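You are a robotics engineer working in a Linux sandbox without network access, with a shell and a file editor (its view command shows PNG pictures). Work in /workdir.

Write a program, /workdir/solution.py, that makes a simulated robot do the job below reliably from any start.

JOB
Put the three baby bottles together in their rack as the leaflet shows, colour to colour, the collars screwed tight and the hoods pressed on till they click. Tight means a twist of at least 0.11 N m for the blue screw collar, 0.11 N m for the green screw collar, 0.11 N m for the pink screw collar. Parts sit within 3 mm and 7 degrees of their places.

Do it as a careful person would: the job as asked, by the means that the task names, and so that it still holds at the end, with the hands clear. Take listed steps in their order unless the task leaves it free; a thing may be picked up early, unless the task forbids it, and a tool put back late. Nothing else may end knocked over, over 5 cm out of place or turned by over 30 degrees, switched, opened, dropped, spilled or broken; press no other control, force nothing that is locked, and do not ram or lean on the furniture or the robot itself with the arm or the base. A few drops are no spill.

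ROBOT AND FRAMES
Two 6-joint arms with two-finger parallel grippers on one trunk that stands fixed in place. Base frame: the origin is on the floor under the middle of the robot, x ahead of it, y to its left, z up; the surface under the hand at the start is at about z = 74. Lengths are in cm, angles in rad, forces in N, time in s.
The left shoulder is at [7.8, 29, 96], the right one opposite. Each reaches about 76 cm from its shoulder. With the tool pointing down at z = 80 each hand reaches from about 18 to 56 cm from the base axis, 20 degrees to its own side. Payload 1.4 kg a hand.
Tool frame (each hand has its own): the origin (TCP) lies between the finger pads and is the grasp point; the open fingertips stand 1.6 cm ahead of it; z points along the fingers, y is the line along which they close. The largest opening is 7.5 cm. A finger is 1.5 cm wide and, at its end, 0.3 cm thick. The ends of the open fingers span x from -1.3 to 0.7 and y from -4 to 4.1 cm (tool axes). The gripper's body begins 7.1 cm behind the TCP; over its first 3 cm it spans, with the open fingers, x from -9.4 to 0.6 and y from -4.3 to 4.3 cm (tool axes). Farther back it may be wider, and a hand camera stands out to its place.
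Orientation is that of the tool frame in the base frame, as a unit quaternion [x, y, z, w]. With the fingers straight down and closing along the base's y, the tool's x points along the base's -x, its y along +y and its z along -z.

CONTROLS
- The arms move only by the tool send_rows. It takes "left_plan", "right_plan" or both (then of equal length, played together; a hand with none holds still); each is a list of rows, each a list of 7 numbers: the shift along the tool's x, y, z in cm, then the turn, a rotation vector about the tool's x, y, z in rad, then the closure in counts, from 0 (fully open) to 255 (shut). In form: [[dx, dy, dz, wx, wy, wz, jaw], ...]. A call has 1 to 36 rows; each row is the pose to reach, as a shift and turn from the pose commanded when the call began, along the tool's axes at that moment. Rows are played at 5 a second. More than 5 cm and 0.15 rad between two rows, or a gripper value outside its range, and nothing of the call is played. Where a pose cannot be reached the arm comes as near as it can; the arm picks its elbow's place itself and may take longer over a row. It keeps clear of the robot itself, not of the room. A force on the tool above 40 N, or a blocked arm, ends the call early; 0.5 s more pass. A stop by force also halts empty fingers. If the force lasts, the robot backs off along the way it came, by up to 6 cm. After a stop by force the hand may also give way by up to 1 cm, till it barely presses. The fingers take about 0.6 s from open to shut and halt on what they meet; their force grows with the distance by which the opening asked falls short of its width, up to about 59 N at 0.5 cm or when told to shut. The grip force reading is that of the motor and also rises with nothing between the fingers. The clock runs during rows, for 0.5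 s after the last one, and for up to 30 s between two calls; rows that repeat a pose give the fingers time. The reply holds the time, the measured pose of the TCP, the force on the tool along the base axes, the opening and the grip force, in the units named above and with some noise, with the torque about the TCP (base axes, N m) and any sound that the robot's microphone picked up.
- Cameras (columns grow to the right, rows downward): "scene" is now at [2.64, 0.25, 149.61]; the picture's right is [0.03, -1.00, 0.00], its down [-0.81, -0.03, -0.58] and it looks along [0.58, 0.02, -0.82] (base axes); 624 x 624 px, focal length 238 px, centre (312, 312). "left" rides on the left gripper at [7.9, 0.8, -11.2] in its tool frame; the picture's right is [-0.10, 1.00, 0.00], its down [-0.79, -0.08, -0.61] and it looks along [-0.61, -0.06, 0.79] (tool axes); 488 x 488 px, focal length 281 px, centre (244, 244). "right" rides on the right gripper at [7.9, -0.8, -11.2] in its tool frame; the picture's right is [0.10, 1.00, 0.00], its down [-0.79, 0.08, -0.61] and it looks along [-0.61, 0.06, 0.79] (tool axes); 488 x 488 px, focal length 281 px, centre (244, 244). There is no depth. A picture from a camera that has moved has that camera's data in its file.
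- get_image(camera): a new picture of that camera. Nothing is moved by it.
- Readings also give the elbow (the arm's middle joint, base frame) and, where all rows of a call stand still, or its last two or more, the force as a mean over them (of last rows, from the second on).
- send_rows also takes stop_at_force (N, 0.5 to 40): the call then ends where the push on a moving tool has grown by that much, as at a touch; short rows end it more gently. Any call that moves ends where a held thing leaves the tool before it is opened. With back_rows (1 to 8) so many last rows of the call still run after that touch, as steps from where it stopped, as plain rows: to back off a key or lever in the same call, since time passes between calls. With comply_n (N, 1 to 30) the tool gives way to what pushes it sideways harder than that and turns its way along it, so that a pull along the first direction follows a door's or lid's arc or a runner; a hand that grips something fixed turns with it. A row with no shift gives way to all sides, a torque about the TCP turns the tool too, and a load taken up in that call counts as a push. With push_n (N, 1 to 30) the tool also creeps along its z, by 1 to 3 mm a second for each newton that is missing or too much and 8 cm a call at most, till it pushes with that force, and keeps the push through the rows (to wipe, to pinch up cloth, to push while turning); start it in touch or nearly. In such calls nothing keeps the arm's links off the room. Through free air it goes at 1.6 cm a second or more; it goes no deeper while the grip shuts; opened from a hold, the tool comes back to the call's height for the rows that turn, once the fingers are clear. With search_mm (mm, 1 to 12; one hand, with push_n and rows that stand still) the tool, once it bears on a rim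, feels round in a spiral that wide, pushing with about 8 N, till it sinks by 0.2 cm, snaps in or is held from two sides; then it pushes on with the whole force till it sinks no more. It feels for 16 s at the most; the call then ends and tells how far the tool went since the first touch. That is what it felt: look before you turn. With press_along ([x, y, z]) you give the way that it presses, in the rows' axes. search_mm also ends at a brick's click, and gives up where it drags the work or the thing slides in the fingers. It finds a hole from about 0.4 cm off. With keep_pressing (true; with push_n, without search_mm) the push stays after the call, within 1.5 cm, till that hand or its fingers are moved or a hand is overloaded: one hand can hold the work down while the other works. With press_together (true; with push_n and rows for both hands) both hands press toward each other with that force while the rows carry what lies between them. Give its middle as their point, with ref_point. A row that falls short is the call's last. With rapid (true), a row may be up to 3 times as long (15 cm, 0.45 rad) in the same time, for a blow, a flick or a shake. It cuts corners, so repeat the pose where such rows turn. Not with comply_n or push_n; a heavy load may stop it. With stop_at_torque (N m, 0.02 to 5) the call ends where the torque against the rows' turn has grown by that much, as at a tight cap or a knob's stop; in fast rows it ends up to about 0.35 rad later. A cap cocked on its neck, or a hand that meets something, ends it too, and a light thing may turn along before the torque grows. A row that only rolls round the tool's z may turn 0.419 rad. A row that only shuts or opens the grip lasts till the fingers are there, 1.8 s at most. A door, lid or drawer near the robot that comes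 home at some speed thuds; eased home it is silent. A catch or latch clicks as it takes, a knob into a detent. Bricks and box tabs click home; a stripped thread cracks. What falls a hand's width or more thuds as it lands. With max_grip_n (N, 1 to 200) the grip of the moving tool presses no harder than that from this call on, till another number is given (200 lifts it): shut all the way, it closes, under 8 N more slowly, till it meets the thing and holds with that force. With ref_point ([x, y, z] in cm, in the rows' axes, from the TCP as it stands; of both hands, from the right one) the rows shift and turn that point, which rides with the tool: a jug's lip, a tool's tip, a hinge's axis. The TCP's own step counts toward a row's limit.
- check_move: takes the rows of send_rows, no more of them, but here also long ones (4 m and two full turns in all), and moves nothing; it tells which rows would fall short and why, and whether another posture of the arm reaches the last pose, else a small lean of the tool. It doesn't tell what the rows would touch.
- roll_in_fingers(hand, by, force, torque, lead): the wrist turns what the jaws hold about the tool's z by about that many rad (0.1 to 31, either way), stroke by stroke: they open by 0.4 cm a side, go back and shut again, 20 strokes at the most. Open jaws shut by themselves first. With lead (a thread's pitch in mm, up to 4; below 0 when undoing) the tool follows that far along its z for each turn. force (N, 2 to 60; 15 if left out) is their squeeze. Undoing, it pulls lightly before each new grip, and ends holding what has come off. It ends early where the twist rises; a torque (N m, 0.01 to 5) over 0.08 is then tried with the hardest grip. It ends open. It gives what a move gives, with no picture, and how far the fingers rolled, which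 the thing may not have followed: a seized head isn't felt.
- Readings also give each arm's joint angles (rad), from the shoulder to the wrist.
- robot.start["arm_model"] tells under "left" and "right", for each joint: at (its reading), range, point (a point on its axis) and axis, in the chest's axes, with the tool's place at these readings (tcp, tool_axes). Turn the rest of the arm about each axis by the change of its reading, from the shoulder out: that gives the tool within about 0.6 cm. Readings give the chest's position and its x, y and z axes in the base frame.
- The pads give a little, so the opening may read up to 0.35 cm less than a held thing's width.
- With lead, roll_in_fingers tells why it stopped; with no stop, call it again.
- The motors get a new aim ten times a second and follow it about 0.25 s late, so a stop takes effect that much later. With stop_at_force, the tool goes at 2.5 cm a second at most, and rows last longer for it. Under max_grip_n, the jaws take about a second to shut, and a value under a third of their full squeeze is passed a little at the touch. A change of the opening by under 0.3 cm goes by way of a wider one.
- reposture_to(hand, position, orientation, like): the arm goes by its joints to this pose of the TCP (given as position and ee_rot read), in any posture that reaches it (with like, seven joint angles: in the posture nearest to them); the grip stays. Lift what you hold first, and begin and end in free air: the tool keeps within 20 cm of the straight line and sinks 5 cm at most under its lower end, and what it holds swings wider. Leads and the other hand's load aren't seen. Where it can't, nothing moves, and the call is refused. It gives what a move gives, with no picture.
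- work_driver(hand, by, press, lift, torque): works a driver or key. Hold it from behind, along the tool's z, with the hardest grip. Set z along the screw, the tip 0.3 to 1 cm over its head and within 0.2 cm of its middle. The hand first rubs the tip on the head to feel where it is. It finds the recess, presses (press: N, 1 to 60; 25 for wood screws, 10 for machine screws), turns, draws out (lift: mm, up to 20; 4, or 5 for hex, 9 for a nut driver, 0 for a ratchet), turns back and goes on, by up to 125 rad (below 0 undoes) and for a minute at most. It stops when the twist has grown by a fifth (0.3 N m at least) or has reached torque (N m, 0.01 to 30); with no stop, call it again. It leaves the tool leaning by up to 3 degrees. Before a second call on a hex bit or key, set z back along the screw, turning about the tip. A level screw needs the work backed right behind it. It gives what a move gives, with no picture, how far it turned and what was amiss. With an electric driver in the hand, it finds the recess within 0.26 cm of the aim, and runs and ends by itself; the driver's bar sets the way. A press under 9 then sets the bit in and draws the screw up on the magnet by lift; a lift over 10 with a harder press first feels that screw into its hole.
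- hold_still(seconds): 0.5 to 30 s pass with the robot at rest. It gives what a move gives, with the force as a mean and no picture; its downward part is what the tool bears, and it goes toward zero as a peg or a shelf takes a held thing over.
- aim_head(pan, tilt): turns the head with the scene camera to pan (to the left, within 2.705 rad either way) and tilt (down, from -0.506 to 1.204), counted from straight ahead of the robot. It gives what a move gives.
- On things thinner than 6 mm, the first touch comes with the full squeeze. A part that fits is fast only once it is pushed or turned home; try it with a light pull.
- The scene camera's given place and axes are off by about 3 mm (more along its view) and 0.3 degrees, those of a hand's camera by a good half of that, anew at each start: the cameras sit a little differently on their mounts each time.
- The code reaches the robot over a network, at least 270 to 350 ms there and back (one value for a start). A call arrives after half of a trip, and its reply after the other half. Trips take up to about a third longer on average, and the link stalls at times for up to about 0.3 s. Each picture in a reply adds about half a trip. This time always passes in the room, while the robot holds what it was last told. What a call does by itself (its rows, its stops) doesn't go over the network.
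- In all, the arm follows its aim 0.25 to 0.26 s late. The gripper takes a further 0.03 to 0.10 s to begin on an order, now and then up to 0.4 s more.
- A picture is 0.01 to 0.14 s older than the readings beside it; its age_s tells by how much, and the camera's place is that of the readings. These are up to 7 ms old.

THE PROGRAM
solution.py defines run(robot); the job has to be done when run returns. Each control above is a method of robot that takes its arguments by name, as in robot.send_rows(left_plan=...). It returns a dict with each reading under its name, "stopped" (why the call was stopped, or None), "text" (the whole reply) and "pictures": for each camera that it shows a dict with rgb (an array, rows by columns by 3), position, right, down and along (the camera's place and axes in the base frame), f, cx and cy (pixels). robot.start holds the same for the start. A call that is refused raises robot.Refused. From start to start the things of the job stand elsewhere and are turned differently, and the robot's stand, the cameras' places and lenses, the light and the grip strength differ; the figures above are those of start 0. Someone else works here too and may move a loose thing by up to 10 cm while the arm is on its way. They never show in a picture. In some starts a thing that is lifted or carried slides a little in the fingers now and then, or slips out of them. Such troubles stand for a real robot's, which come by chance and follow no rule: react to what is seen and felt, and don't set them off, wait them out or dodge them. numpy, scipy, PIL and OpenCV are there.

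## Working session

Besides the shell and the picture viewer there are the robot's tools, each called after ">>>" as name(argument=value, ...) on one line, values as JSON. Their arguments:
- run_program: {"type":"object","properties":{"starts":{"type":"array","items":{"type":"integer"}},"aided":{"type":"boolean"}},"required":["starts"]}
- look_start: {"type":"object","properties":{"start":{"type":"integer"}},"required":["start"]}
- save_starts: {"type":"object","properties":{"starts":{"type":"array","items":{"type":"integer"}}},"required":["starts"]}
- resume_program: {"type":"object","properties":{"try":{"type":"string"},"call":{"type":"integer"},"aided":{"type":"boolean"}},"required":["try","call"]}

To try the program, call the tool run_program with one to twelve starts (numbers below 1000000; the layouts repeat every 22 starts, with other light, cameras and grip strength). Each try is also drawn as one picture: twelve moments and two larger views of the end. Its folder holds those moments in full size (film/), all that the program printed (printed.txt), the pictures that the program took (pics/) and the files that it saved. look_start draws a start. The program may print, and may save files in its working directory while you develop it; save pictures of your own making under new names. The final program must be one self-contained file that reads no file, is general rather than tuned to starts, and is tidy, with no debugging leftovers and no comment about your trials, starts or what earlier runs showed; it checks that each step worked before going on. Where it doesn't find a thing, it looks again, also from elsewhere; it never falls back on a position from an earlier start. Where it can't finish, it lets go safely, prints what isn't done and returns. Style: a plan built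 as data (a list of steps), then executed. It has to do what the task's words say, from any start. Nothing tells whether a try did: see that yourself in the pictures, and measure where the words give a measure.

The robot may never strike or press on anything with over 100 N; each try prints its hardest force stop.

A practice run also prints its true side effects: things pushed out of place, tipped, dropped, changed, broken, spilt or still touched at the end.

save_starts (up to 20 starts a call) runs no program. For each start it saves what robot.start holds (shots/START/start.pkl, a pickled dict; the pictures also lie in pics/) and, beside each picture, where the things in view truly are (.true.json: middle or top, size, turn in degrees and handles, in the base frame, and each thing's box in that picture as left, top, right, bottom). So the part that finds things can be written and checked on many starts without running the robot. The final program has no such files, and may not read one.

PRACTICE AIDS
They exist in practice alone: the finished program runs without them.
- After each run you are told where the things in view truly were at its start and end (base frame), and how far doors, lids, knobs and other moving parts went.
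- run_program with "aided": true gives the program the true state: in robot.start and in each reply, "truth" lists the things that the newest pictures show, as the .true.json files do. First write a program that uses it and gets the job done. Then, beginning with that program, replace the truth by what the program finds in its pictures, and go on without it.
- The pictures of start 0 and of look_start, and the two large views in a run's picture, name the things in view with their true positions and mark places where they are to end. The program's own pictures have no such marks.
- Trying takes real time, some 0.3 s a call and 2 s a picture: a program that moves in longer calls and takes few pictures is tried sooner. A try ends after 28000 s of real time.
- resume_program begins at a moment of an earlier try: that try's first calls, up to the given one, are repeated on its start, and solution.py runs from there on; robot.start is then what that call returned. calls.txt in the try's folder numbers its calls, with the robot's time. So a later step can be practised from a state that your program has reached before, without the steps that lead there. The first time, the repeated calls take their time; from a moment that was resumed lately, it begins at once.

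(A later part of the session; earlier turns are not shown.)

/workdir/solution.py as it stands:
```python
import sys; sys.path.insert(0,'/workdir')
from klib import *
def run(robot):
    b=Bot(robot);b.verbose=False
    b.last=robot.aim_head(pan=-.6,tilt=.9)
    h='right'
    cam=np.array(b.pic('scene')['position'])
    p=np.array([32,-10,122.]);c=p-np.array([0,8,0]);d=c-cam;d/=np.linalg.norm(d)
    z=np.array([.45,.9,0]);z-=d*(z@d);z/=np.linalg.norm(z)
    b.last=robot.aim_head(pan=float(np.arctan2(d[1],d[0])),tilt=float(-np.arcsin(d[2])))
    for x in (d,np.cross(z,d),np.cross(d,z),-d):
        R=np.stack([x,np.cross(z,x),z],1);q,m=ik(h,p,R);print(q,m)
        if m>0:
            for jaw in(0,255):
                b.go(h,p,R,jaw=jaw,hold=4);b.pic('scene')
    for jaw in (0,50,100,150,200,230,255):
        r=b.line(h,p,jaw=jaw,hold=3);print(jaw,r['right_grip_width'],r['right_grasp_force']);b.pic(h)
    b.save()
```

View /workdir/tmp/a.png

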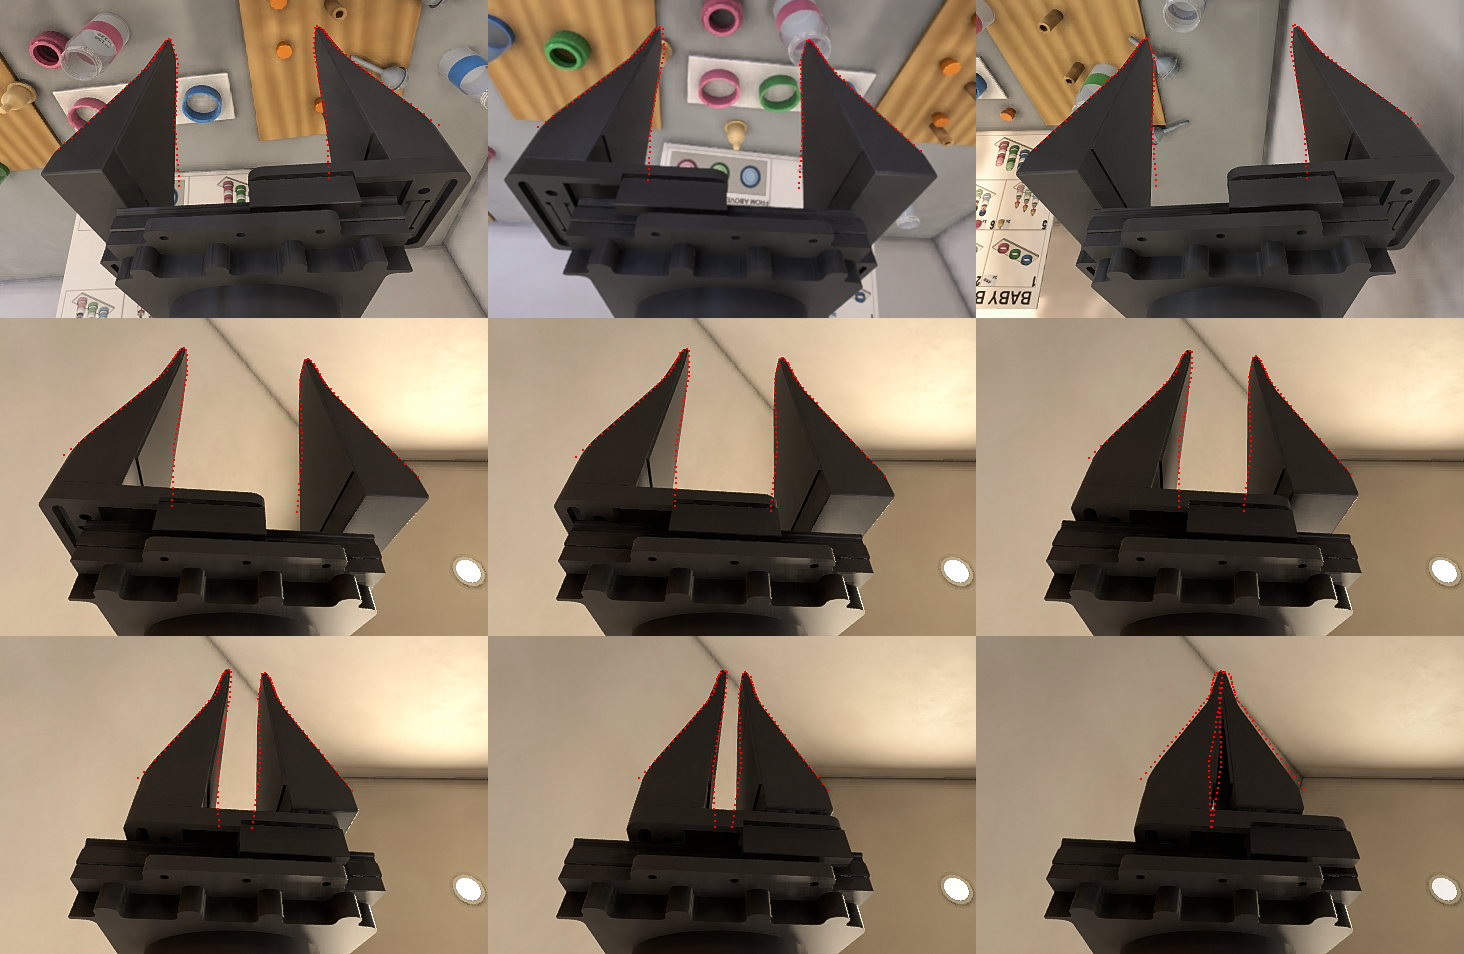

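```bash
cd /workdir && ls && cat klib.py
```

```text
__pycache__
ba.py
crop.py
klib.py
mont.py
pics
runs
shapes.json
shots
solution.py
start0
tmp
vis.py
import numpy as np, pickle, time
from scipy.spatial.transform import Rotation as Ro
np.set_printoptions(precision=2,suppress=True,linewidth=200)
SG={'left':-1.,'right':1.}
BASE={'left':np.array([6.,30,96]),'right':np.array([6.,-30,96])}
OFF=np.array([4.4,0,16.63]);L1=26.4;L2=np.hypot(6,24.5);DE=np.arctan2(6,24.5)
LO=np.array([-2.5,-1.53,.035,-1.536,-1.536,-2.059]);HI=np.array([2.5,2.05,3.05,1.536,1.536,2.059])
def rot(k,a):
    a=np.asarray(a,float);c,s=np.cos(a),np.sin(a);R=np.zeros(a.shape+(3,3));i,j=(k+1)%3,(k+2)%3
    R[...,k,k]=1;R[...,i,i]=c;R[...,j,j]=c;R[...,j,i]=s;R[...,i,j]=-s;return R
def fk(h,q):
    q=np.asarray(q,float);a1,q2,q3,q4,a5,a6=np.moveaxis(q,-1,0);ph=q2+q3+q4
    r=2+L1*np.sin(q2)+L2*np.sin(q2+q3-DE)+7.4*np.sin(ph);z=L1*np.cos(q2)+L2*np.cos(q2+q3-DE)+7.4*np.cos(ph)
    R=rot(2,a1)@rot(1,ph)@rot(0,a5)@rot(2,a6)
    return BASE[h]+np.stack([r*np.cos(a1),r*np.sin(a1),z],-1)+R@OFF,R
def ik(h,p,R):
    W=p-R@OFF-BASE[h];a1=np.arctan2(W[...,1],W[...,0]);M=rot(2,-a1)@R
    a5=-np.arcsin(np.clip(M[...,1,2],-1,1));ph=np.arctan2(M[...,0,2],M[...,2,2])%(2*np.pi);a6=np.arctan2(M[...,1,0],M[...,1,1])
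    r=np.hypot(W[...,0],W[...,1])-2-7.4*np.sin(ph);z=W[...,2]-7.4*np.cos(ph)
    c=(r*r+z*z-L1**2-L2**2)/(2*L1*L2);e=np.arccos(np.clip(c,-1,1))
    q2=np.arctan2(r,z)-np.arctan2(L2*np.sin(e),L1+L2*np.cos(e));q3=e+DE
    q=np.stack([a1,q2,q3,ph-q2-q3,a5,a6],-1)
    m=np.minimum(np.minimum(q-LO,HI-q).min(-1),np.where(c<1,e,1-c))
    return q,m
def jread(h,r):
    j=r[h+'_joint angles'];s=SG[h];return np.array([s*j[0],j[1],j[3],j[4],s*(j[5]-np.pi/2),s*j[6]])
def ori(yaw,tilt,roll=0):
    return rot(2,np.radians(yaw))@rot(1,np.pi-np.radians(tilt))@rot(2,np.radians(roll))
def azim(h,p): return np.degrees(np.arctan2(p[1]-BASE[h][1],p[0]-BASE[h][0]))
def rv(R): return Ro.from_matrix(R).as_rotvec()
def rm(w): return Ro.from_rotvec(w).as_matrix()
class Bot:
    def __init__(s,robot):
        s.r=robot;s.last=robot.start;s.cmd={h:s.pose(h) for h in SG};s.jaw={h:0 for h in SG};s.log=[];s.pics=[];s.verbose=True
    def pose(s,h): return np.array(s.last[h+'_position']),Ro.from_quat(s.last[h+'_ee_rot']).as_matrix()
    def play(s,h,poses,jaw=None,hold=0,**k):
        if jaw is not None:s.jaw[h]=jaw
        poses=list(poses)+[poses[-1]]*hold
        for i in range(0,len(poses),36):
            p0,R0=s.cmd[h];ch=poses[i:i+36]
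            rows=[[*map(float,R0.T@(p-p0)),*map(float,rv(R0.T@R)),s.jaw[h]] for p,R in ch]
            r=s.last=s.r.send_rows(**{h+'_plan':rows},**k);s.cmd[h]=ch[-1]
            extra=[l for l in r['text'].split('\n') if not l.startswith(('left_','right_','time','chest','head','left joints','right joints'))]
            if r['stopped']: s.cmd[h]=s.pose(h)
            s.log.append(dict(h=h,q=np.array([ik(h,*x)[0] for x in ch]),r={a:b for a,b in r.items() if a!='pictures'}))
            if s.verbose: print(f"[{r['time']}] {h} cmd",ch[-1][0],'at',r[h+'_position'],'F',r[h+'_wrist_force'],'T',r[h+'_wrist_torque'],'w',r[h+'_grip_width'],r[h+'_grasp_force'],r['stopped'] or '',*extra)
            if r['stopped']:break
        return r
    def jpath(s,h,q0,q1,step=4.):
        t=np.linspace(0,1,41)[:,None];P,R=fk(h,q0+(q1-q0)*t)
        d=np.linalg.norm(np.diff(P,axis=0),axis=1).max()*40;a=np.linalg.norm(rv(R[:-1].transpose(0,2,1)@R[1:]),axis=1).max()*40
        n=int(max(d/step,a/.135))+1;return list(zip(*fk(h,q0+(q1-q0)*np.linspace(0,1,n+1)[1:,None])))
    def go(s,h,p,R,step=4.,**k):
        q,m=ik(h,np.array(p,float),R);assert m>0,(h,p,q,m)
        return s.play(h,s.jpath(h,ik(h,*s.cmd[h])[0],q,step),**k)
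    def line(s,h,p,R=None,step=2.,**k):
        p0,R0=s.cmd[h];p=np.array(p,float);R=R0 if R is None else R;w=rv(R0.T@R);n=int(max(np.linalg.norm(p-p0)/step,np.linalg.norm(w)/.13))+1
        return s.play(h,[(p0+(p-p0)*i/n,R0@rm(w*i/n)) for i in range(1,n+1)],**k)
    def pic(s,c,tag=''):
        r=s.r.get_image(camera=c);d=dict(r['pictures'][c],cam=c,tag=tag,truth=r.get('truth'),read={a:b for a,b in s.last.items() if a not in('pictures','text')},n=len(s.log));s.pics.append(d);return d
    def save(s): pickle.dump(dict(log=s.log,pics=s.pics,start=s.r.start),open('data.pkl','wb'))
def jac(h,q):
    p,R=fk(h,q);J=np.zeros((6,6))
    for i in range(6):
        d=np.zeros(6);d[i]=1e-5;p1,R1=fk(h,q+d);J[:3,i]=(p1-p)/1e-5;J[3:,i]=rv(R1@R.T)/1e-5
    return J
```

```bash
cd /workdir && cat vis.py && cat shapes.json && cat ba.py
```

```text
import numpy as np, cv2
from klib import rot,rv,rm
class View:
    def __init__(s,pic):
        s.rgb=pic['rgb'];s.c=np.array(pic['position'],float);R=np.array([pic['right'],pic['down'],pic['along']]).T
        u,_,vt=np.linalg.svd(R);s.R=u@vt;s.f=pic['f'];s.o=np.array([pic['cx'],pic['cy']])-.5;s.c0,s.R0=s.c.copy(),s.R.copy()
        L=np.log(cv2.GaussianBlur(s.rgb.astype('f4'),(0,0),.6)+12)
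        r,g,b=L[...,0],L[...,1],L[...,2]
        s.F=np.dstack([(r+g+b)/3,1.5*(r-g),1.2*((r+g)/2-b)]);s.n=len(s.rgb);s.free=np.ones(s.rgb.shape[:2],'u1')
    def proj(s,P,c=None,R=None):
        Q=(P-(s.c if c is None else c))@(s.R if R is None else R);return s.o+s.f*Q[...,:2]/np.maximum(Q[...,2:],.5)
    def at(s,A,uv,mode=cv2.INTER_LINEAR):
        sh=uv.shape[:-1];m=uv.reshape(-1,sh[-1],2).astype('f4');return cv2.remap(A,m,None,mode,borderMode=cv2.BORDER_REPLICATE).reshape(sh+A.shape[2:])
    def seen(s,uv):
        ok=((uv>3)&(uv<s.n-4)).all(-1);i=np.clip(uv+.5,0,s.n-1).astype(int);return ok&(s.free[i[...,1],i[...,0]]>0)
    def ray(s,uv):
        d=np.concatenate([(np.asarray(uv,float)-s.o)/s.f,np.ones(np.shape(uv)[:-1]+(1,))],-1)@s.R.T;return d
    def onplane(s,uv,z):
        d=s.ray(uv);return s.c+d*((z-s.c[2])/d[...,2:])
    def normals(s,P,T):
        uv=s.proj(P);t=s.proj(P+.01*T)-uv;t/=np.linalg.norm(t,axis=-1,keepdims=True)+1e-12;return uv,np.stack([t[...,1],-t[...,0]],-1)
    def edges(s,uv,nr,reach,w=(1,1,1)):
        k=np.arange(-reach-1.5,reach+1.6,.5);t=np.stack([-nr[:,1],nr[:,0]],-1)
        base=uv[:,None]+nr[:,None]*k[None,:,None]
        pr=sum(s.at(s.F,base+o*t[:,None]) for o in(-1,0,1))/3*np.array(w,'f4')
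        g=np.linalg.norm(pr[:,2:]-pr[:,:-2],axis=-1);k=k[1:-1]
        pk=(g[:,1:-1]>=g[:,:-2])&(g[:,1:-1]>g[:,2:]);sc=pk*np.sqrt(np.minimum(g[:,1:-1],.2))*np.exp(-.5*(k[1:-1]/(reach*.8))**2)
        i=sc.argmax(1)+1;j=np.arange(len(i));a,b,c=g[j,i-1],g[j,i],g[j,i+1]
        return k[i]+.25*np.clip((a-c)/(a-2*b+c-1e-9),-1,1),b*(sc.max(1)>0)
def seg(a,b,step):
    a,b=np.array(a,float),np.array(b,float);n=max(1,int(np.linalg.norm(b-a)/step));t=(np.arange(n)+.5)/n
    return a+(b-a)*t[:,None],np.tile((b-a)/np.linalg.norm(b-a),(n,1))
def slab(size,cam,step=1.):
    a,b,h=size[0]/2,size[1]/2,size[2];C=np.array([[a,b],[-a,b],[-a,-b],[a,-b]]);out=[]
    for i in range(4):
        p,q=C[i],C[(i+1)%4];n=np.array([q[1]-p[1],p[0]-q[0]]);z=0 if n@(cam[:2]-p)>0 else h
        out.append(seg([*p,z],[*q,z],step))
    return np.vstack([o[0] for o in out]),np.vstack([o[1] for o in out])
def hits(prof,P,D):
    """nearest positive ray parameter at which P+tD meets the lathed profile"""
    r0,z0,r1,z1=prof[:-1,0],prof[:-1,1],prof[1:,0],prof[1:,1]+1e-4*(prof[1:,1]==prof[:-1,1]);k=(r1-r0)/(z1-z0)
    e=r0+k*(P[:,2:]-z0);f=k*D[:,2:]
    A=(D[:,:1]**2+D[:,1:2]**2)-f*f;B=(P[:,:1]*D[:,:1]+P[:,1:2]*D[:,1:2])-e*f;C=P[:,:1]**2+P[:,1:2]**2-e*e
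    dis=B*B-A*C;sq=np.sqrt(np.maximum(dis,0));best=np.full(len(P),np.inf)
    for t in((-B-sq)/A,(-B+sq)/A):
        u=(P[:,2:]+t*D[:,2:]-z0)/(z1-z0);best=np.minimum(best,np.where((dis>0)&(u>=0)&(u<=1)&(t>.06),t,np.inf).min(1))
    return best
def lathe(prof,cam,step=.25,crease=50,clear=False):
    """edges of a lathed profile (from the bottom axis out, up and in) seen from cam: vertex index, fraction, angle, along-profile flag, kind"""
    rho=np.hypot(*cam[:2])+1e-9;a0=np.arctan2(cam[1],cam[0]);d=np.diff(prof,axis=0);ln=np.linalg.norm(d,axis=1);n=np.stack([d[:,1],-d[:,0]],1)/ln[:,None];E=[]
    for i in range(len(d)):
        if abs(n[i,0])>1e-6:
            cs=(prof[i,0]-n[i,1]*(cam[2]-prof[i,1])/n[i,0])/rho
            if abs(cs)<1:
                m=max(1,int(ln[i]/step+.5));t=(np.arange(m)+.5)/m
                for sg in(1,-1):E.append(np.stack([t*0+i,t,t*0+a0+sg*np.arccos(cs),t*0+sg,t*0+1],1))
        if i>0 and prof[i,0]>0:
            m=max(6,int(6.283*prof[i,0]/step));a=(np.arange(m)+.5)*2*np.pi/m
            f=[n[j,0]*(rho*np.cos(a)-prof[i,0])+n[j,1]*(cam[2]-prof[i,1])>0 for j in(i-1,i)]
            con=f[0]!=f[1];keep=con|(f[0]&(n[i-1]@n[i]<np.cos(np.radians(crease))))
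            E.append(np.stack([a*0+i,a*0,a+a0,a*0,con],1)[keep])
    E=np.vstack(E);P,T=lathe_pts(prof,E)
    if clear:return E
    D=cam-P;D/=np.linalg.norm(D,axis=1,keepdims=True)
    sh=prof.copy();sh[1:-1]-=.012*(n[1:]+n[:-1])
    return E[np.isinf(hits(sh,P,D))]
def lathe_pts(prof,E):
    i=E[:,0].astype(int);d=prof[i+1]-prof[i];rz=prof[i]+d*E[:,1:2];c,s=np.cos(E[:,2]),np.sin(E[:,2])
    P=np.stack([rz[:,0]*c,rz[:,0]*s,rz[:,1]],1)
    T=np.where(E[:,3:4]!=0,np.stack([d[:,0]*c,d[:,0]*s,d[:,1]],1)/np.linalg.norm(d,axis=1,keepdims=True),np.stack([-s,c,0*c],1))
    return P,T
def draw(v,Ps,sc=2,box=None):
    x0,y0,x1,y1=box or (0,0,v.n,v.n)
    im=cv2.resize(np.ascontiguousarray(v.rgb[y0:y1,x0:x1,::-1]),None,fx=sc,fy=sc,interpolation=cv2.INTER_CUBIC)
    for P in Ps:
        uv=v.proj(P)
        for (a,b),ok in zip((uv+.5-[x0,y0])*sc,v.seen(uv)):
            if ok and 0<=a<im.shape[1]-1 and 0<=b<im.shape[0]-1: im[int(b):int(b)+2,int(a):int(a)+2]=(0,0,255)
    return im
{"collar": [[0.0, 0.0], [2.4927596348609313, 5.488051547831358e-08], [2.5511200863246866, 1.7995483289840364], [2.1326792345225645, 1.8856294087828138], [2.145852936773071, 2.453910076573408], [1.582194098450782, 2.5753690554883186], [1.490039586308683, 1.803380083594924], [0.0, 1.79]], "hood": [[0.0, 0.0], [2.435187037220616, 1.1739531754575917e-07], [2.497569364558962, 1.3783385026749981], [2.408330443104332, 3.120168256466005], [2.1638807744743627, 4.145576027218688], [1.5635529324010076, 4.736095878430797], [0.0, 4.8]], "teat": [[0.0, 0.0], [2.0253622587532574, -1.6771819869050054e-07], [2.046422312843319, 0.28047880808200615], [1.5660153529648697, 0.2910709212030544], [1.5800668330985606, 1.346230853756093], [1.5579111866481052, 2.1979967630297392], [0.9749415878678839, 2.863498753266097], [0.5631935187228655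, 3.4158064224896147], [0.5600622362262841, 3.688375179843696], [0.5550835231381863, 4.29075496566601], [0.4732465626126317, 4.592769768143245], [0.004271317159859562, 4.7171860419106135]], "insert": [[0.0, 0.0], [0.833303053398917, 7.221518039056722e-08], [0.932001056275819, 1.0007420160043772], [1.0808045906428545, 0.7759586183259398], [1.1258207781042624, 1.572747521240669], [0.0, 1.8]], "tube": [[0.0, 0.0], [0.3929471999668107, 2.6456987114189517e-08], [0.42107551321926845, 5.334868816989013], [1.656659380619206, 6.767702865075003], [1.6887541783545272, 7.782280443149305], [2.00636892613735, 7.783958601003479], [1.9783495974206022, 7.975704019809805], [1.2203988450207701, 7.93700683460133], [1.2479825375308362, 8.897867117470133], [0.9281744369563287, 8.915694227059934], [0.9791212629266448, 8.099730781710456], [0.0, 8.09]], "bottle": [[0.0, 0.0], [2.5115226528018137, 2.9206323769388984e-07], [2.576270660095486, 7.351040264469042], [2.111672710488461, 8.249033696954609], [2.0823946168561664, 9.611464238156364], [1.8085663514777088, 9.741640690538508], [1.7950315962837693, 8.299976275898665], [0.0, 8.29]], "ring": [[0.0, 0.5], [3.0666388322387537, 0.6623383082117462], [3.0906961109416424, 2.6365165367788714], [2.791247760014807, 2.8658449190705504], [2.6452442032496633, 0.7433994412461692], [0.0, 0.501]]}import sys,pickle,json,os
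from klib import *
from vis import *
SH=dict(
collar=[[0,0],[2.5,0],[2.5,1.7],[2.15,1.8],[2.15,2.6],[1.55,2.6],[1.55,1.8],[0,1.79]],
hood=[[0,0],[2.5,0],[2.45,1.5],[2.35,3.2],[2.05,4.1],[1.3,4.65],[0,4.8]],
teat=[[0,0],[2.05,0],[2.05,.25],[1.6,.25],[1.6,1.2],[1.4,2.1],[.9,2.8],[.5,3.3],[.5,3.7],[.55,4.2],[.35,4.6],[0,4.7]],
insert=[[0,0],[.95,0],[.95,1.0],[1.15,1.0],[1.15,1.8],[0,1.8]],
tube=[[0,0],[.45,0],[.45,5.3],[1.6,6.9],[1.65,7.8],[2.05,7.8],[2.05,8.0],[1.3,8.0],[1.3,9.0],[1.0,9.0],[1.0,8.1],[0,8.09]],
bottle=[[0,0],[2.5,0],[2.52,7.3],[2.1,8.3],[2.1,9.8],[1.8,9.8],[1.8,8.3],[0,8.29]],
ring=[[0,.5],[3.15,.5],[3.15,2.8],[2.7,2.8],[2.7,.5],[0,.501]])
if os.path.exists('shapes.json'): SH.update(json.load(open('shapes.json')))
SH={k:np.array(v,float) for k,v in SH.items()}
HT=dict(collar=2.6,hood=4.8,teat=4.7,insert=1.8,tube=9.,bottle=9.8)
def kind(n): return 'hood' if 'hood' in n else n.split()[-1]
MASK={h:1-cv2.dilate(cv2.imread(f'/workdir/tmp/mask_{h}.png',0)//255,np.ones((11,11))) for h in SG}
class Body:
    def __init__(s,k,p,R,sig): s.k=k;s.p=np.array(p,float);s.R=R;s.sig=np.array(sig,float);s.p0=s.p.copy();s.R0=R.copy()
def body_edges(b,v,step):
    cam=(v.c-b.p)@b.R
    if b.k in SH:
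        E=lathe(SH[b.k],cam,step*np.linalg.norm(cam)/v.f)
        if b.k in('collar','bottle'):E=E[E[:,0]<6]
        if b.k=='tube':E=E[E[:,0]<10]
        P,T=lathe_pts(SH[b.k],E)
    else: E=None;P,T=slab(SL[b.k],cam,max(.4,step*1.5*np.linalg.norm(cam)/v.f)) if b.k!='edge' else seg([0,-60,0],[0,60,0],1.)
    return b.p+P@b.R.T,T@b.R.T,E
SL={'board':[30,24.5,.8],'plate':[9.5,28,.5]}
def visible(v,P,bodies,me):
    ok=v.seen(v.proj(P))
    for b in bodies:
        if b is not me and b.k in SH and ok.any():
            cam=(v.c-b.p)@b.R;Q=(P-b.p)@b.R;D=cam-Q;D/=np.linalg.norm(D,axis=1,keepdims=True)
            m=np.array([0,0,HT.get(b.k,2)/2])-Q;t=(m*D).sum(1);near=ok&(t>-3)&(np.linalg.norm(m-t[:,None]*D,axis=1)<6)
            if near.any(): ok[near]=np.isinf(hits(SH[b.k],Q[near],D[near]))
    return ok
def tensor(v,sig):
    gx,gy=[cv2.Sobel(v.F,-1,a,1-a)/8 for a in(1,0)];J=np.dstack([(gx*gx).sum(2),(gx*gy).sum(2),(gy*gy).sum(2)]);J/=(J[...,:1]+J[...,2:]+.03**2)
    return cv2.GaussianBlur(J*v.free[...,None],(0,0),sig)
def oscore(v,J,uv,n):
    j=v.at(J,uv);return (((n[...,0]**2-n[...,1]**2)*(j[...,0]-j[...,2])+4*n[...,0]*n[...,1]*j[...,1])*((uv>0)&(uv<v.n)).all(-1)).sum(-1)
def coarse(v,bodies,piv,span,st):
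    PT=[body_edges(b,v,12) for b in bodies];P=np.vstack([x[0] for x in PT]);T=np.vstack([x[1] for x in PT])
    uv,n=v.normals(P,T);ok=((uv>-20)&(uv<v.n+20)).all(1);P,n=P[ok],n[ok];J=tensor(v,st*3)
    g=np.arange(-span,span+.01,st);W=np.radians(np.stack(np.meshgrid(g,g,g),-1).reshape(-1,3));Rw=rm(W)
    c=piv+Rw@(v.c-piv);R=Rw@v.R;sc=np.concatenate([oscore(v,J,v.proj(P,c[i:i+500,None],R[i:i+500]),n) for i in range(0,len(W),500)]);i=sc.argmax();v.c,v.R=c[i],R[i]
def adjust(scenes,reach,cams=True,poses=True,shapes=()):
    idx={};N=0
    for k in shapes: idx[k]=N;N+=SH[k].size
    for views,bodies in scenes:
        for o in views+bodies: idx[id(o)]=N;N+=6
    H=np.zeros((N,N));g=np.zeros(N);res={}
    for views,bodies in scenes:
        for v in views:
            v.np=0
            for b in bodies:
                if b.k in SH and not((abs(v.proj(b.p)-v.o)<v.n*.6).all()):continue
                P,T,E=body_edges(b,v,4);ok=visible(v,P,bodies,b)
                if ok.sum()<4:continue
                P,T=P[ok],T[ok];uv,n=v.normals(P,T);e,s=v.edges(uv,n,reach,(1,1,1) if b.k!='board' else(.3,1,1))
                w=(s>.02)/(1+(e/(.25*reach))**2)**2/.6**2*(.3 if b.k=='bottle' else 1);res.setdefault(b.k,[]).append(abs(e));v.np+=(w>1).sum()
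                G=np.stack([((v.proj(P+1e-3*a)-uv)*n).sum(1)*1e3 for a in np.eye(3)],1)
                J=[-G,-np.cross(P-v.c,G),G,np.cross(P-b.p,G)];ix=[idx[id(v)]+np.arange(6),idx[id(b)]+np.arange(6)]
                if b.k in shapes:
                    E=E[ok];Gl=G@b.R;gr=np.stack([Gl[:,0]*np.cos(E[:,2])+Gl[:,1]*np.sin(E[:,2]),Gl[:,2]],1);S=np.zeros((len(E),)+SH[b.k].shape);i=E[:,0].astype(int);j=np.arange(len(E))
                    S[j,i]+=gr*(1-E[:,1:2]);S[j,i+1]+=gr*E[:,1:2];J.append(S.reshape(len(E),-1));ix.append(idx[b.k]+np.arange(SH[b.k].size))
                J=np.hstack(J);ix=np.concatenate(ix);H[np.ix_(ix,ix)]+=J.T@(J*w[:,None]);g[ix]+=J.T@(w*e)
        for v in views:
            i=idx[id(v)]+np.arange(6);p=1/np.array([.15]*3+[.003]*3 if v.cam=='scene' else [3.]*3+[.2]*3)**2;H[i,i]+=p+(0 if cams else 1e12);g[i]+=p*np.r_[v.c0-v.c,rv(v.R0@v.R.T)]
        for b in bodies:
            i=idx[id(b)]+np.arange(6);p=1/b.sig**2;H[i,i]+=p+(0 if poses else 1e12);g[i]+=p*np.r_[b.p0-b.p,rv(b.R0@b.R.T)]
    for k in shapes:
        i=idx[k]+np.arange(SH[k].size);p=np.full(SH[k].shape,1/.03**2);p[SH[k][:,0]==0]=1e10;p[1,1]=1e10*(k!='ring')+1e3;H[i,i]+=p.ravel()
    x=np.linalg.solve(H,g)
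    for views,bodies in scenes:
        for v in views:d=x[idx[id(v)]:][:6];v.c=v.c+d[:3];v.R=rm(d[3:])@v.R
        for b in bodies:d=x[idx[id(b)]:][:6];b.p=b.p+d[:3];b.R=rm(d[3:])@b.R
    for k in shapes: SH[k]+=x[idx[k]:][:SH[k].size].reshape(-1,2)
    return {k:round(float(np.median(np.concatenate(r))),2) for k,r in res.items()}
def tbody(t):
    k=kind(t['name']);y,ti=np.radians([t['yaw'],t['tilt']]);R=rot(2,y)@rot(0,ti) if ti else np.eye(3)
    return Body(k,np.array(t['centre'])-R[:,2]*HT[k]/2,R,[.05]*3+[1e-4]*3 if not ti else [.1]*3+[.05]*3)
def load(run):
    d=pickle.load(open(run+'/data.pkl','rb'));views=[];th={}
    for p in d['pics']:
        v=View(p);v.cam=p['cam'];v.read=p['read'];v.tag=p['tag'];views.append(v)
        if v.cam!='scene':v.free=MASK[v.cam]
        for t in p['truth'] or []: th[t['name'],tuple(np.round(np.array(t['centre'])/2))]=t
    return d,views,list(th.values())
def furniture(v):
    from scipy.ndimage import label
    ys=np.arange(-75,60,.2);xs=np.arange(15,75,.2);Y,X=np.meshgrid(ys,xs);J=tensor(v,1.)
    def parts(x,y):
        return [Body('plate',[x,y,74],np.eye(3),[3,3,1e-4,1e-4,1e-4,.1])]+[Body('ring',[x,y+k*9.3,74],np.eye(3),[3,3,1e-4,1e-4,1e-4,1e-4]) for k in(-1,0,1)]+[Body('board',[x-2.8,y+30.5,74],np.eye(3),[3,3,1e-4,1e-4,1e-4,.1]),Body('board',[x-2.8,y-30.5,74],np.eye(3),[3,3,1e-4,1e-4,1e-4,.1])]
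    def best(bs,span):
        PT=[body_edges(b,v,2) for b in bs];P=np.vstack([x[0] for x in PT]);n=v.normals(P,np.vstack([x[1] for x in PT]))[1];g=np.arange(-span,span,.25);S=np.stack(np.meshgrid(g,g,[0]),-1).reshape(-1,1,3)
        s=S[np.concatenate([oscore(v,J,v.proj(P+S[i:i+500]),n) for i in range(0,len(S),500)]).argmax(),0]
        for b in bs:b.p=b.p+s;b.p0=b.p.copy()
    B=parts(47,-2);best(B[:4],16);B=parts(*B[0].p[:2]);best(B[4:5],3);best(B[5:],3);return B
def show(v,bodies,sc=2,box=None):
    Ps=[]
    for b in bodies:
        P=body_edges(b,v,4)[0];Ps.append(P[visible(v,P,bodies,b)])
    return draw(v,[P for P in Ps if len(P)],sc,box)
if __name__=='__main__':
    scenes=[]
    for s in (0,2,4,10):
        d,views,th=load(f'runs/005_start{s}');B=furniture(views[0])+[tbody(t) for t in th if kind(t['name']) in HT]
        for r in(3,2,2):adjust([(views[:1],B)],r)
        for v in views[1:]:
            piv=np.array(v.read[v.cam+'_position']);coarse(v,B,piv,7,1.);coarse(v,B,piv,1.5,.5)
        scenes.append((views,B))
    for r in(8,8,5,5,3):print(adjust(scenes,r,poses=False))
    for r in(4,3,3,3):print(adjust(scenes,r))
    pickle.dump(scenes,open('tmp/scenes.pkl','wb'))
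    for views,B in scenes[:2]:
        print([(b.k,b.p,round(np.degrees(rv(b.R)[2]),1)) for b in B[:6]])
        for v in views[1:]:
            h=v.cam;p=np.array(v.read[h+'_position']);Rt=Ro.from_quat(v.read[h+'_ee_rot']).as_matrix();dR=v.R@v.R0.T
            print(h[0],v.np,'q',jread(h,v.read),'dp',v.c+dR@(p-v.c0)-p,'w_tool',np.degrees(Rt.T@rv(dR)))
    views,B=scenes[1];cv2.imwrite('tmp/a.png',np.vstack([np.hstack([show(views[i],B,1) for i in k]) for k in((1,2,3),(8,9,20))]))
```

View /workdir/start0/pics/000_scene.png

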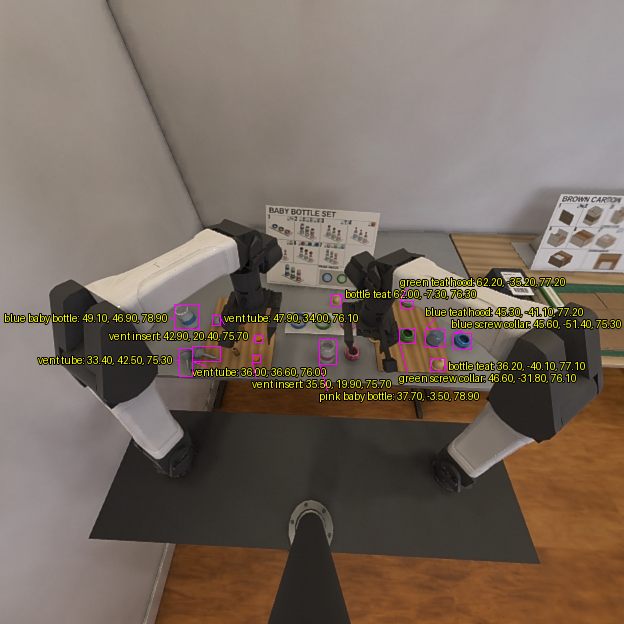

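```bash
cd /workdir && ls runs runs/005_start0 runs/005_start0/pics | head -80; cat mont.py crop.py; ls tmp
```

```text
runs:
002_start1
004_start1
005_start0
005_start10
005_start2
005_start4
006_start41

runs/005_start0:
calls.txt
data.pkl
film
film.png
pics
printed.txt
solution.py

runs/005_start0/pics:
000_left.json
000_left.png
000_right.json
000_right.png
000_scene.json
000_scene.png
005_scene.json
005_scene.png
007_left.json
007_left.png
010_left.json
010_left.png
012_left.json
012_left.png
015_left.json
015_left.png
024_left.json
024_left.png
027_left.json
027_left.png
029_left.json
029_left.png
032_left.json
032_left.png
034_left.json
034_left.png
043_left.json
043_left.png
046_left.json
046_left.png
048_left.json
048_left.png
051_left.json
051_left.png
054_left.json
054_left.png
063_left.json
063_left.png
066_left.json
066_left.png
068_left.json
068_left.png
072_right.json
072_right.png
075_right.json
075_right.png
077_right.json
077_right.png
080_right.json
080_right.png
089_right.json
089_right.png
091_right.json
091_right.png
094_right.json
094_right.png
096_right.json
096_right.png
099_right.json
099_right.png
108_right.json
import sys,cv2,numpy as np
out=sys.argv[1];cols=int(sys.argv[2]);sc=float(sys.argv[3])
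ims=[]
for f in sys.argv[4:]:
    im=cv2.imread(f);im=cv2.resize(im,(int(488*sc),int(488*sc)),interpolation=cv2.INTER_CUBIC if sc>1 else cv2.INTER_AREA)
    cv2.putText(im,f.split('/')[-1][:-4],(5,18),0,.6,(0,255,255),2);ims.append(im)
while len(ims)%cols:ims.append(ims[0]*0)
cv2.imwrite(out,np.vstack([np.hstack(ims[i:i+cols]) for i in range(0,len(ims),cols)]))
import sys,cv2
f,x0,y0,x1,y1,s=sys.argv[1],*map(int,sys.argv[2:7])
im=cv2.imread(f)[y0:y1,x0:x1]
cv2.imwrite(sys.argv[7] if len(sys.argv)>7 else 'tmp/c.png',cv2.resize(im,None,fx=s,fy=s,interpolation=cv2.INTER_CUBIC))
a.png
a1.py
a2.py
b.png
b2.py
e1.py
e2.py
f1.py
g.py
k.py
k2.py
m0.png
m1.png
m2.png
m3.png
mask.py
mask_left.png
mask_right.png
scenes.pkl
scenes2.pkl
```

```bash
cd /workdir && P=runs/005_start0/pics; python3 mont.py tmp/a.png 3 1 $P/005_scene.png $P/007_left.png $P/012_left.png $P/048_left.png $P/072_right.png $P/091_right.png; cat runs/005_start0/solution.py
```

```text
import sys; sys.path.insert(0,'/workdir')
from klib import *
def run(robot):
    b=Bot(robot);rng=np.random.default_rng(1)
    park={'left':np.array([24,36,100.]),'right':np.array([22,-48,100.])}
    for h in SG: b.go(h,park[h],ori(azim(h,park[h]),10))
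    b.last=robot.aim_head(pan=0,tilt=1.0);b.pic('scene')
    for h in SG:
        n=0
        while n<14:
            p=np.array([rng.uniform(35,56),-SG[h]*rng.uniform(-8,32),rng.uniform(89,98)])
            R=ori(azim(h,p)+rng.uniform(-60,60),rng.uniform(0,45),rng.uniform(-10,10))
            if ik(h,p,R)[1]<.12: continue
            n+=1
            b.go(h,p,R,hold=1);b.pic(h)
            if n%4==0:
                for d in ([0,0,1.],[0,0,1.],[0,0,-1.],[0,0,-1.],[.3,0,0],[.3,0,0],[.3,0,0]):
                    b.line(h,b.cmd[h][0]+d)
                b.pic(h)
        b.go(h,park[h],ori(azim(h,park[h]),10))
    b.save()
```

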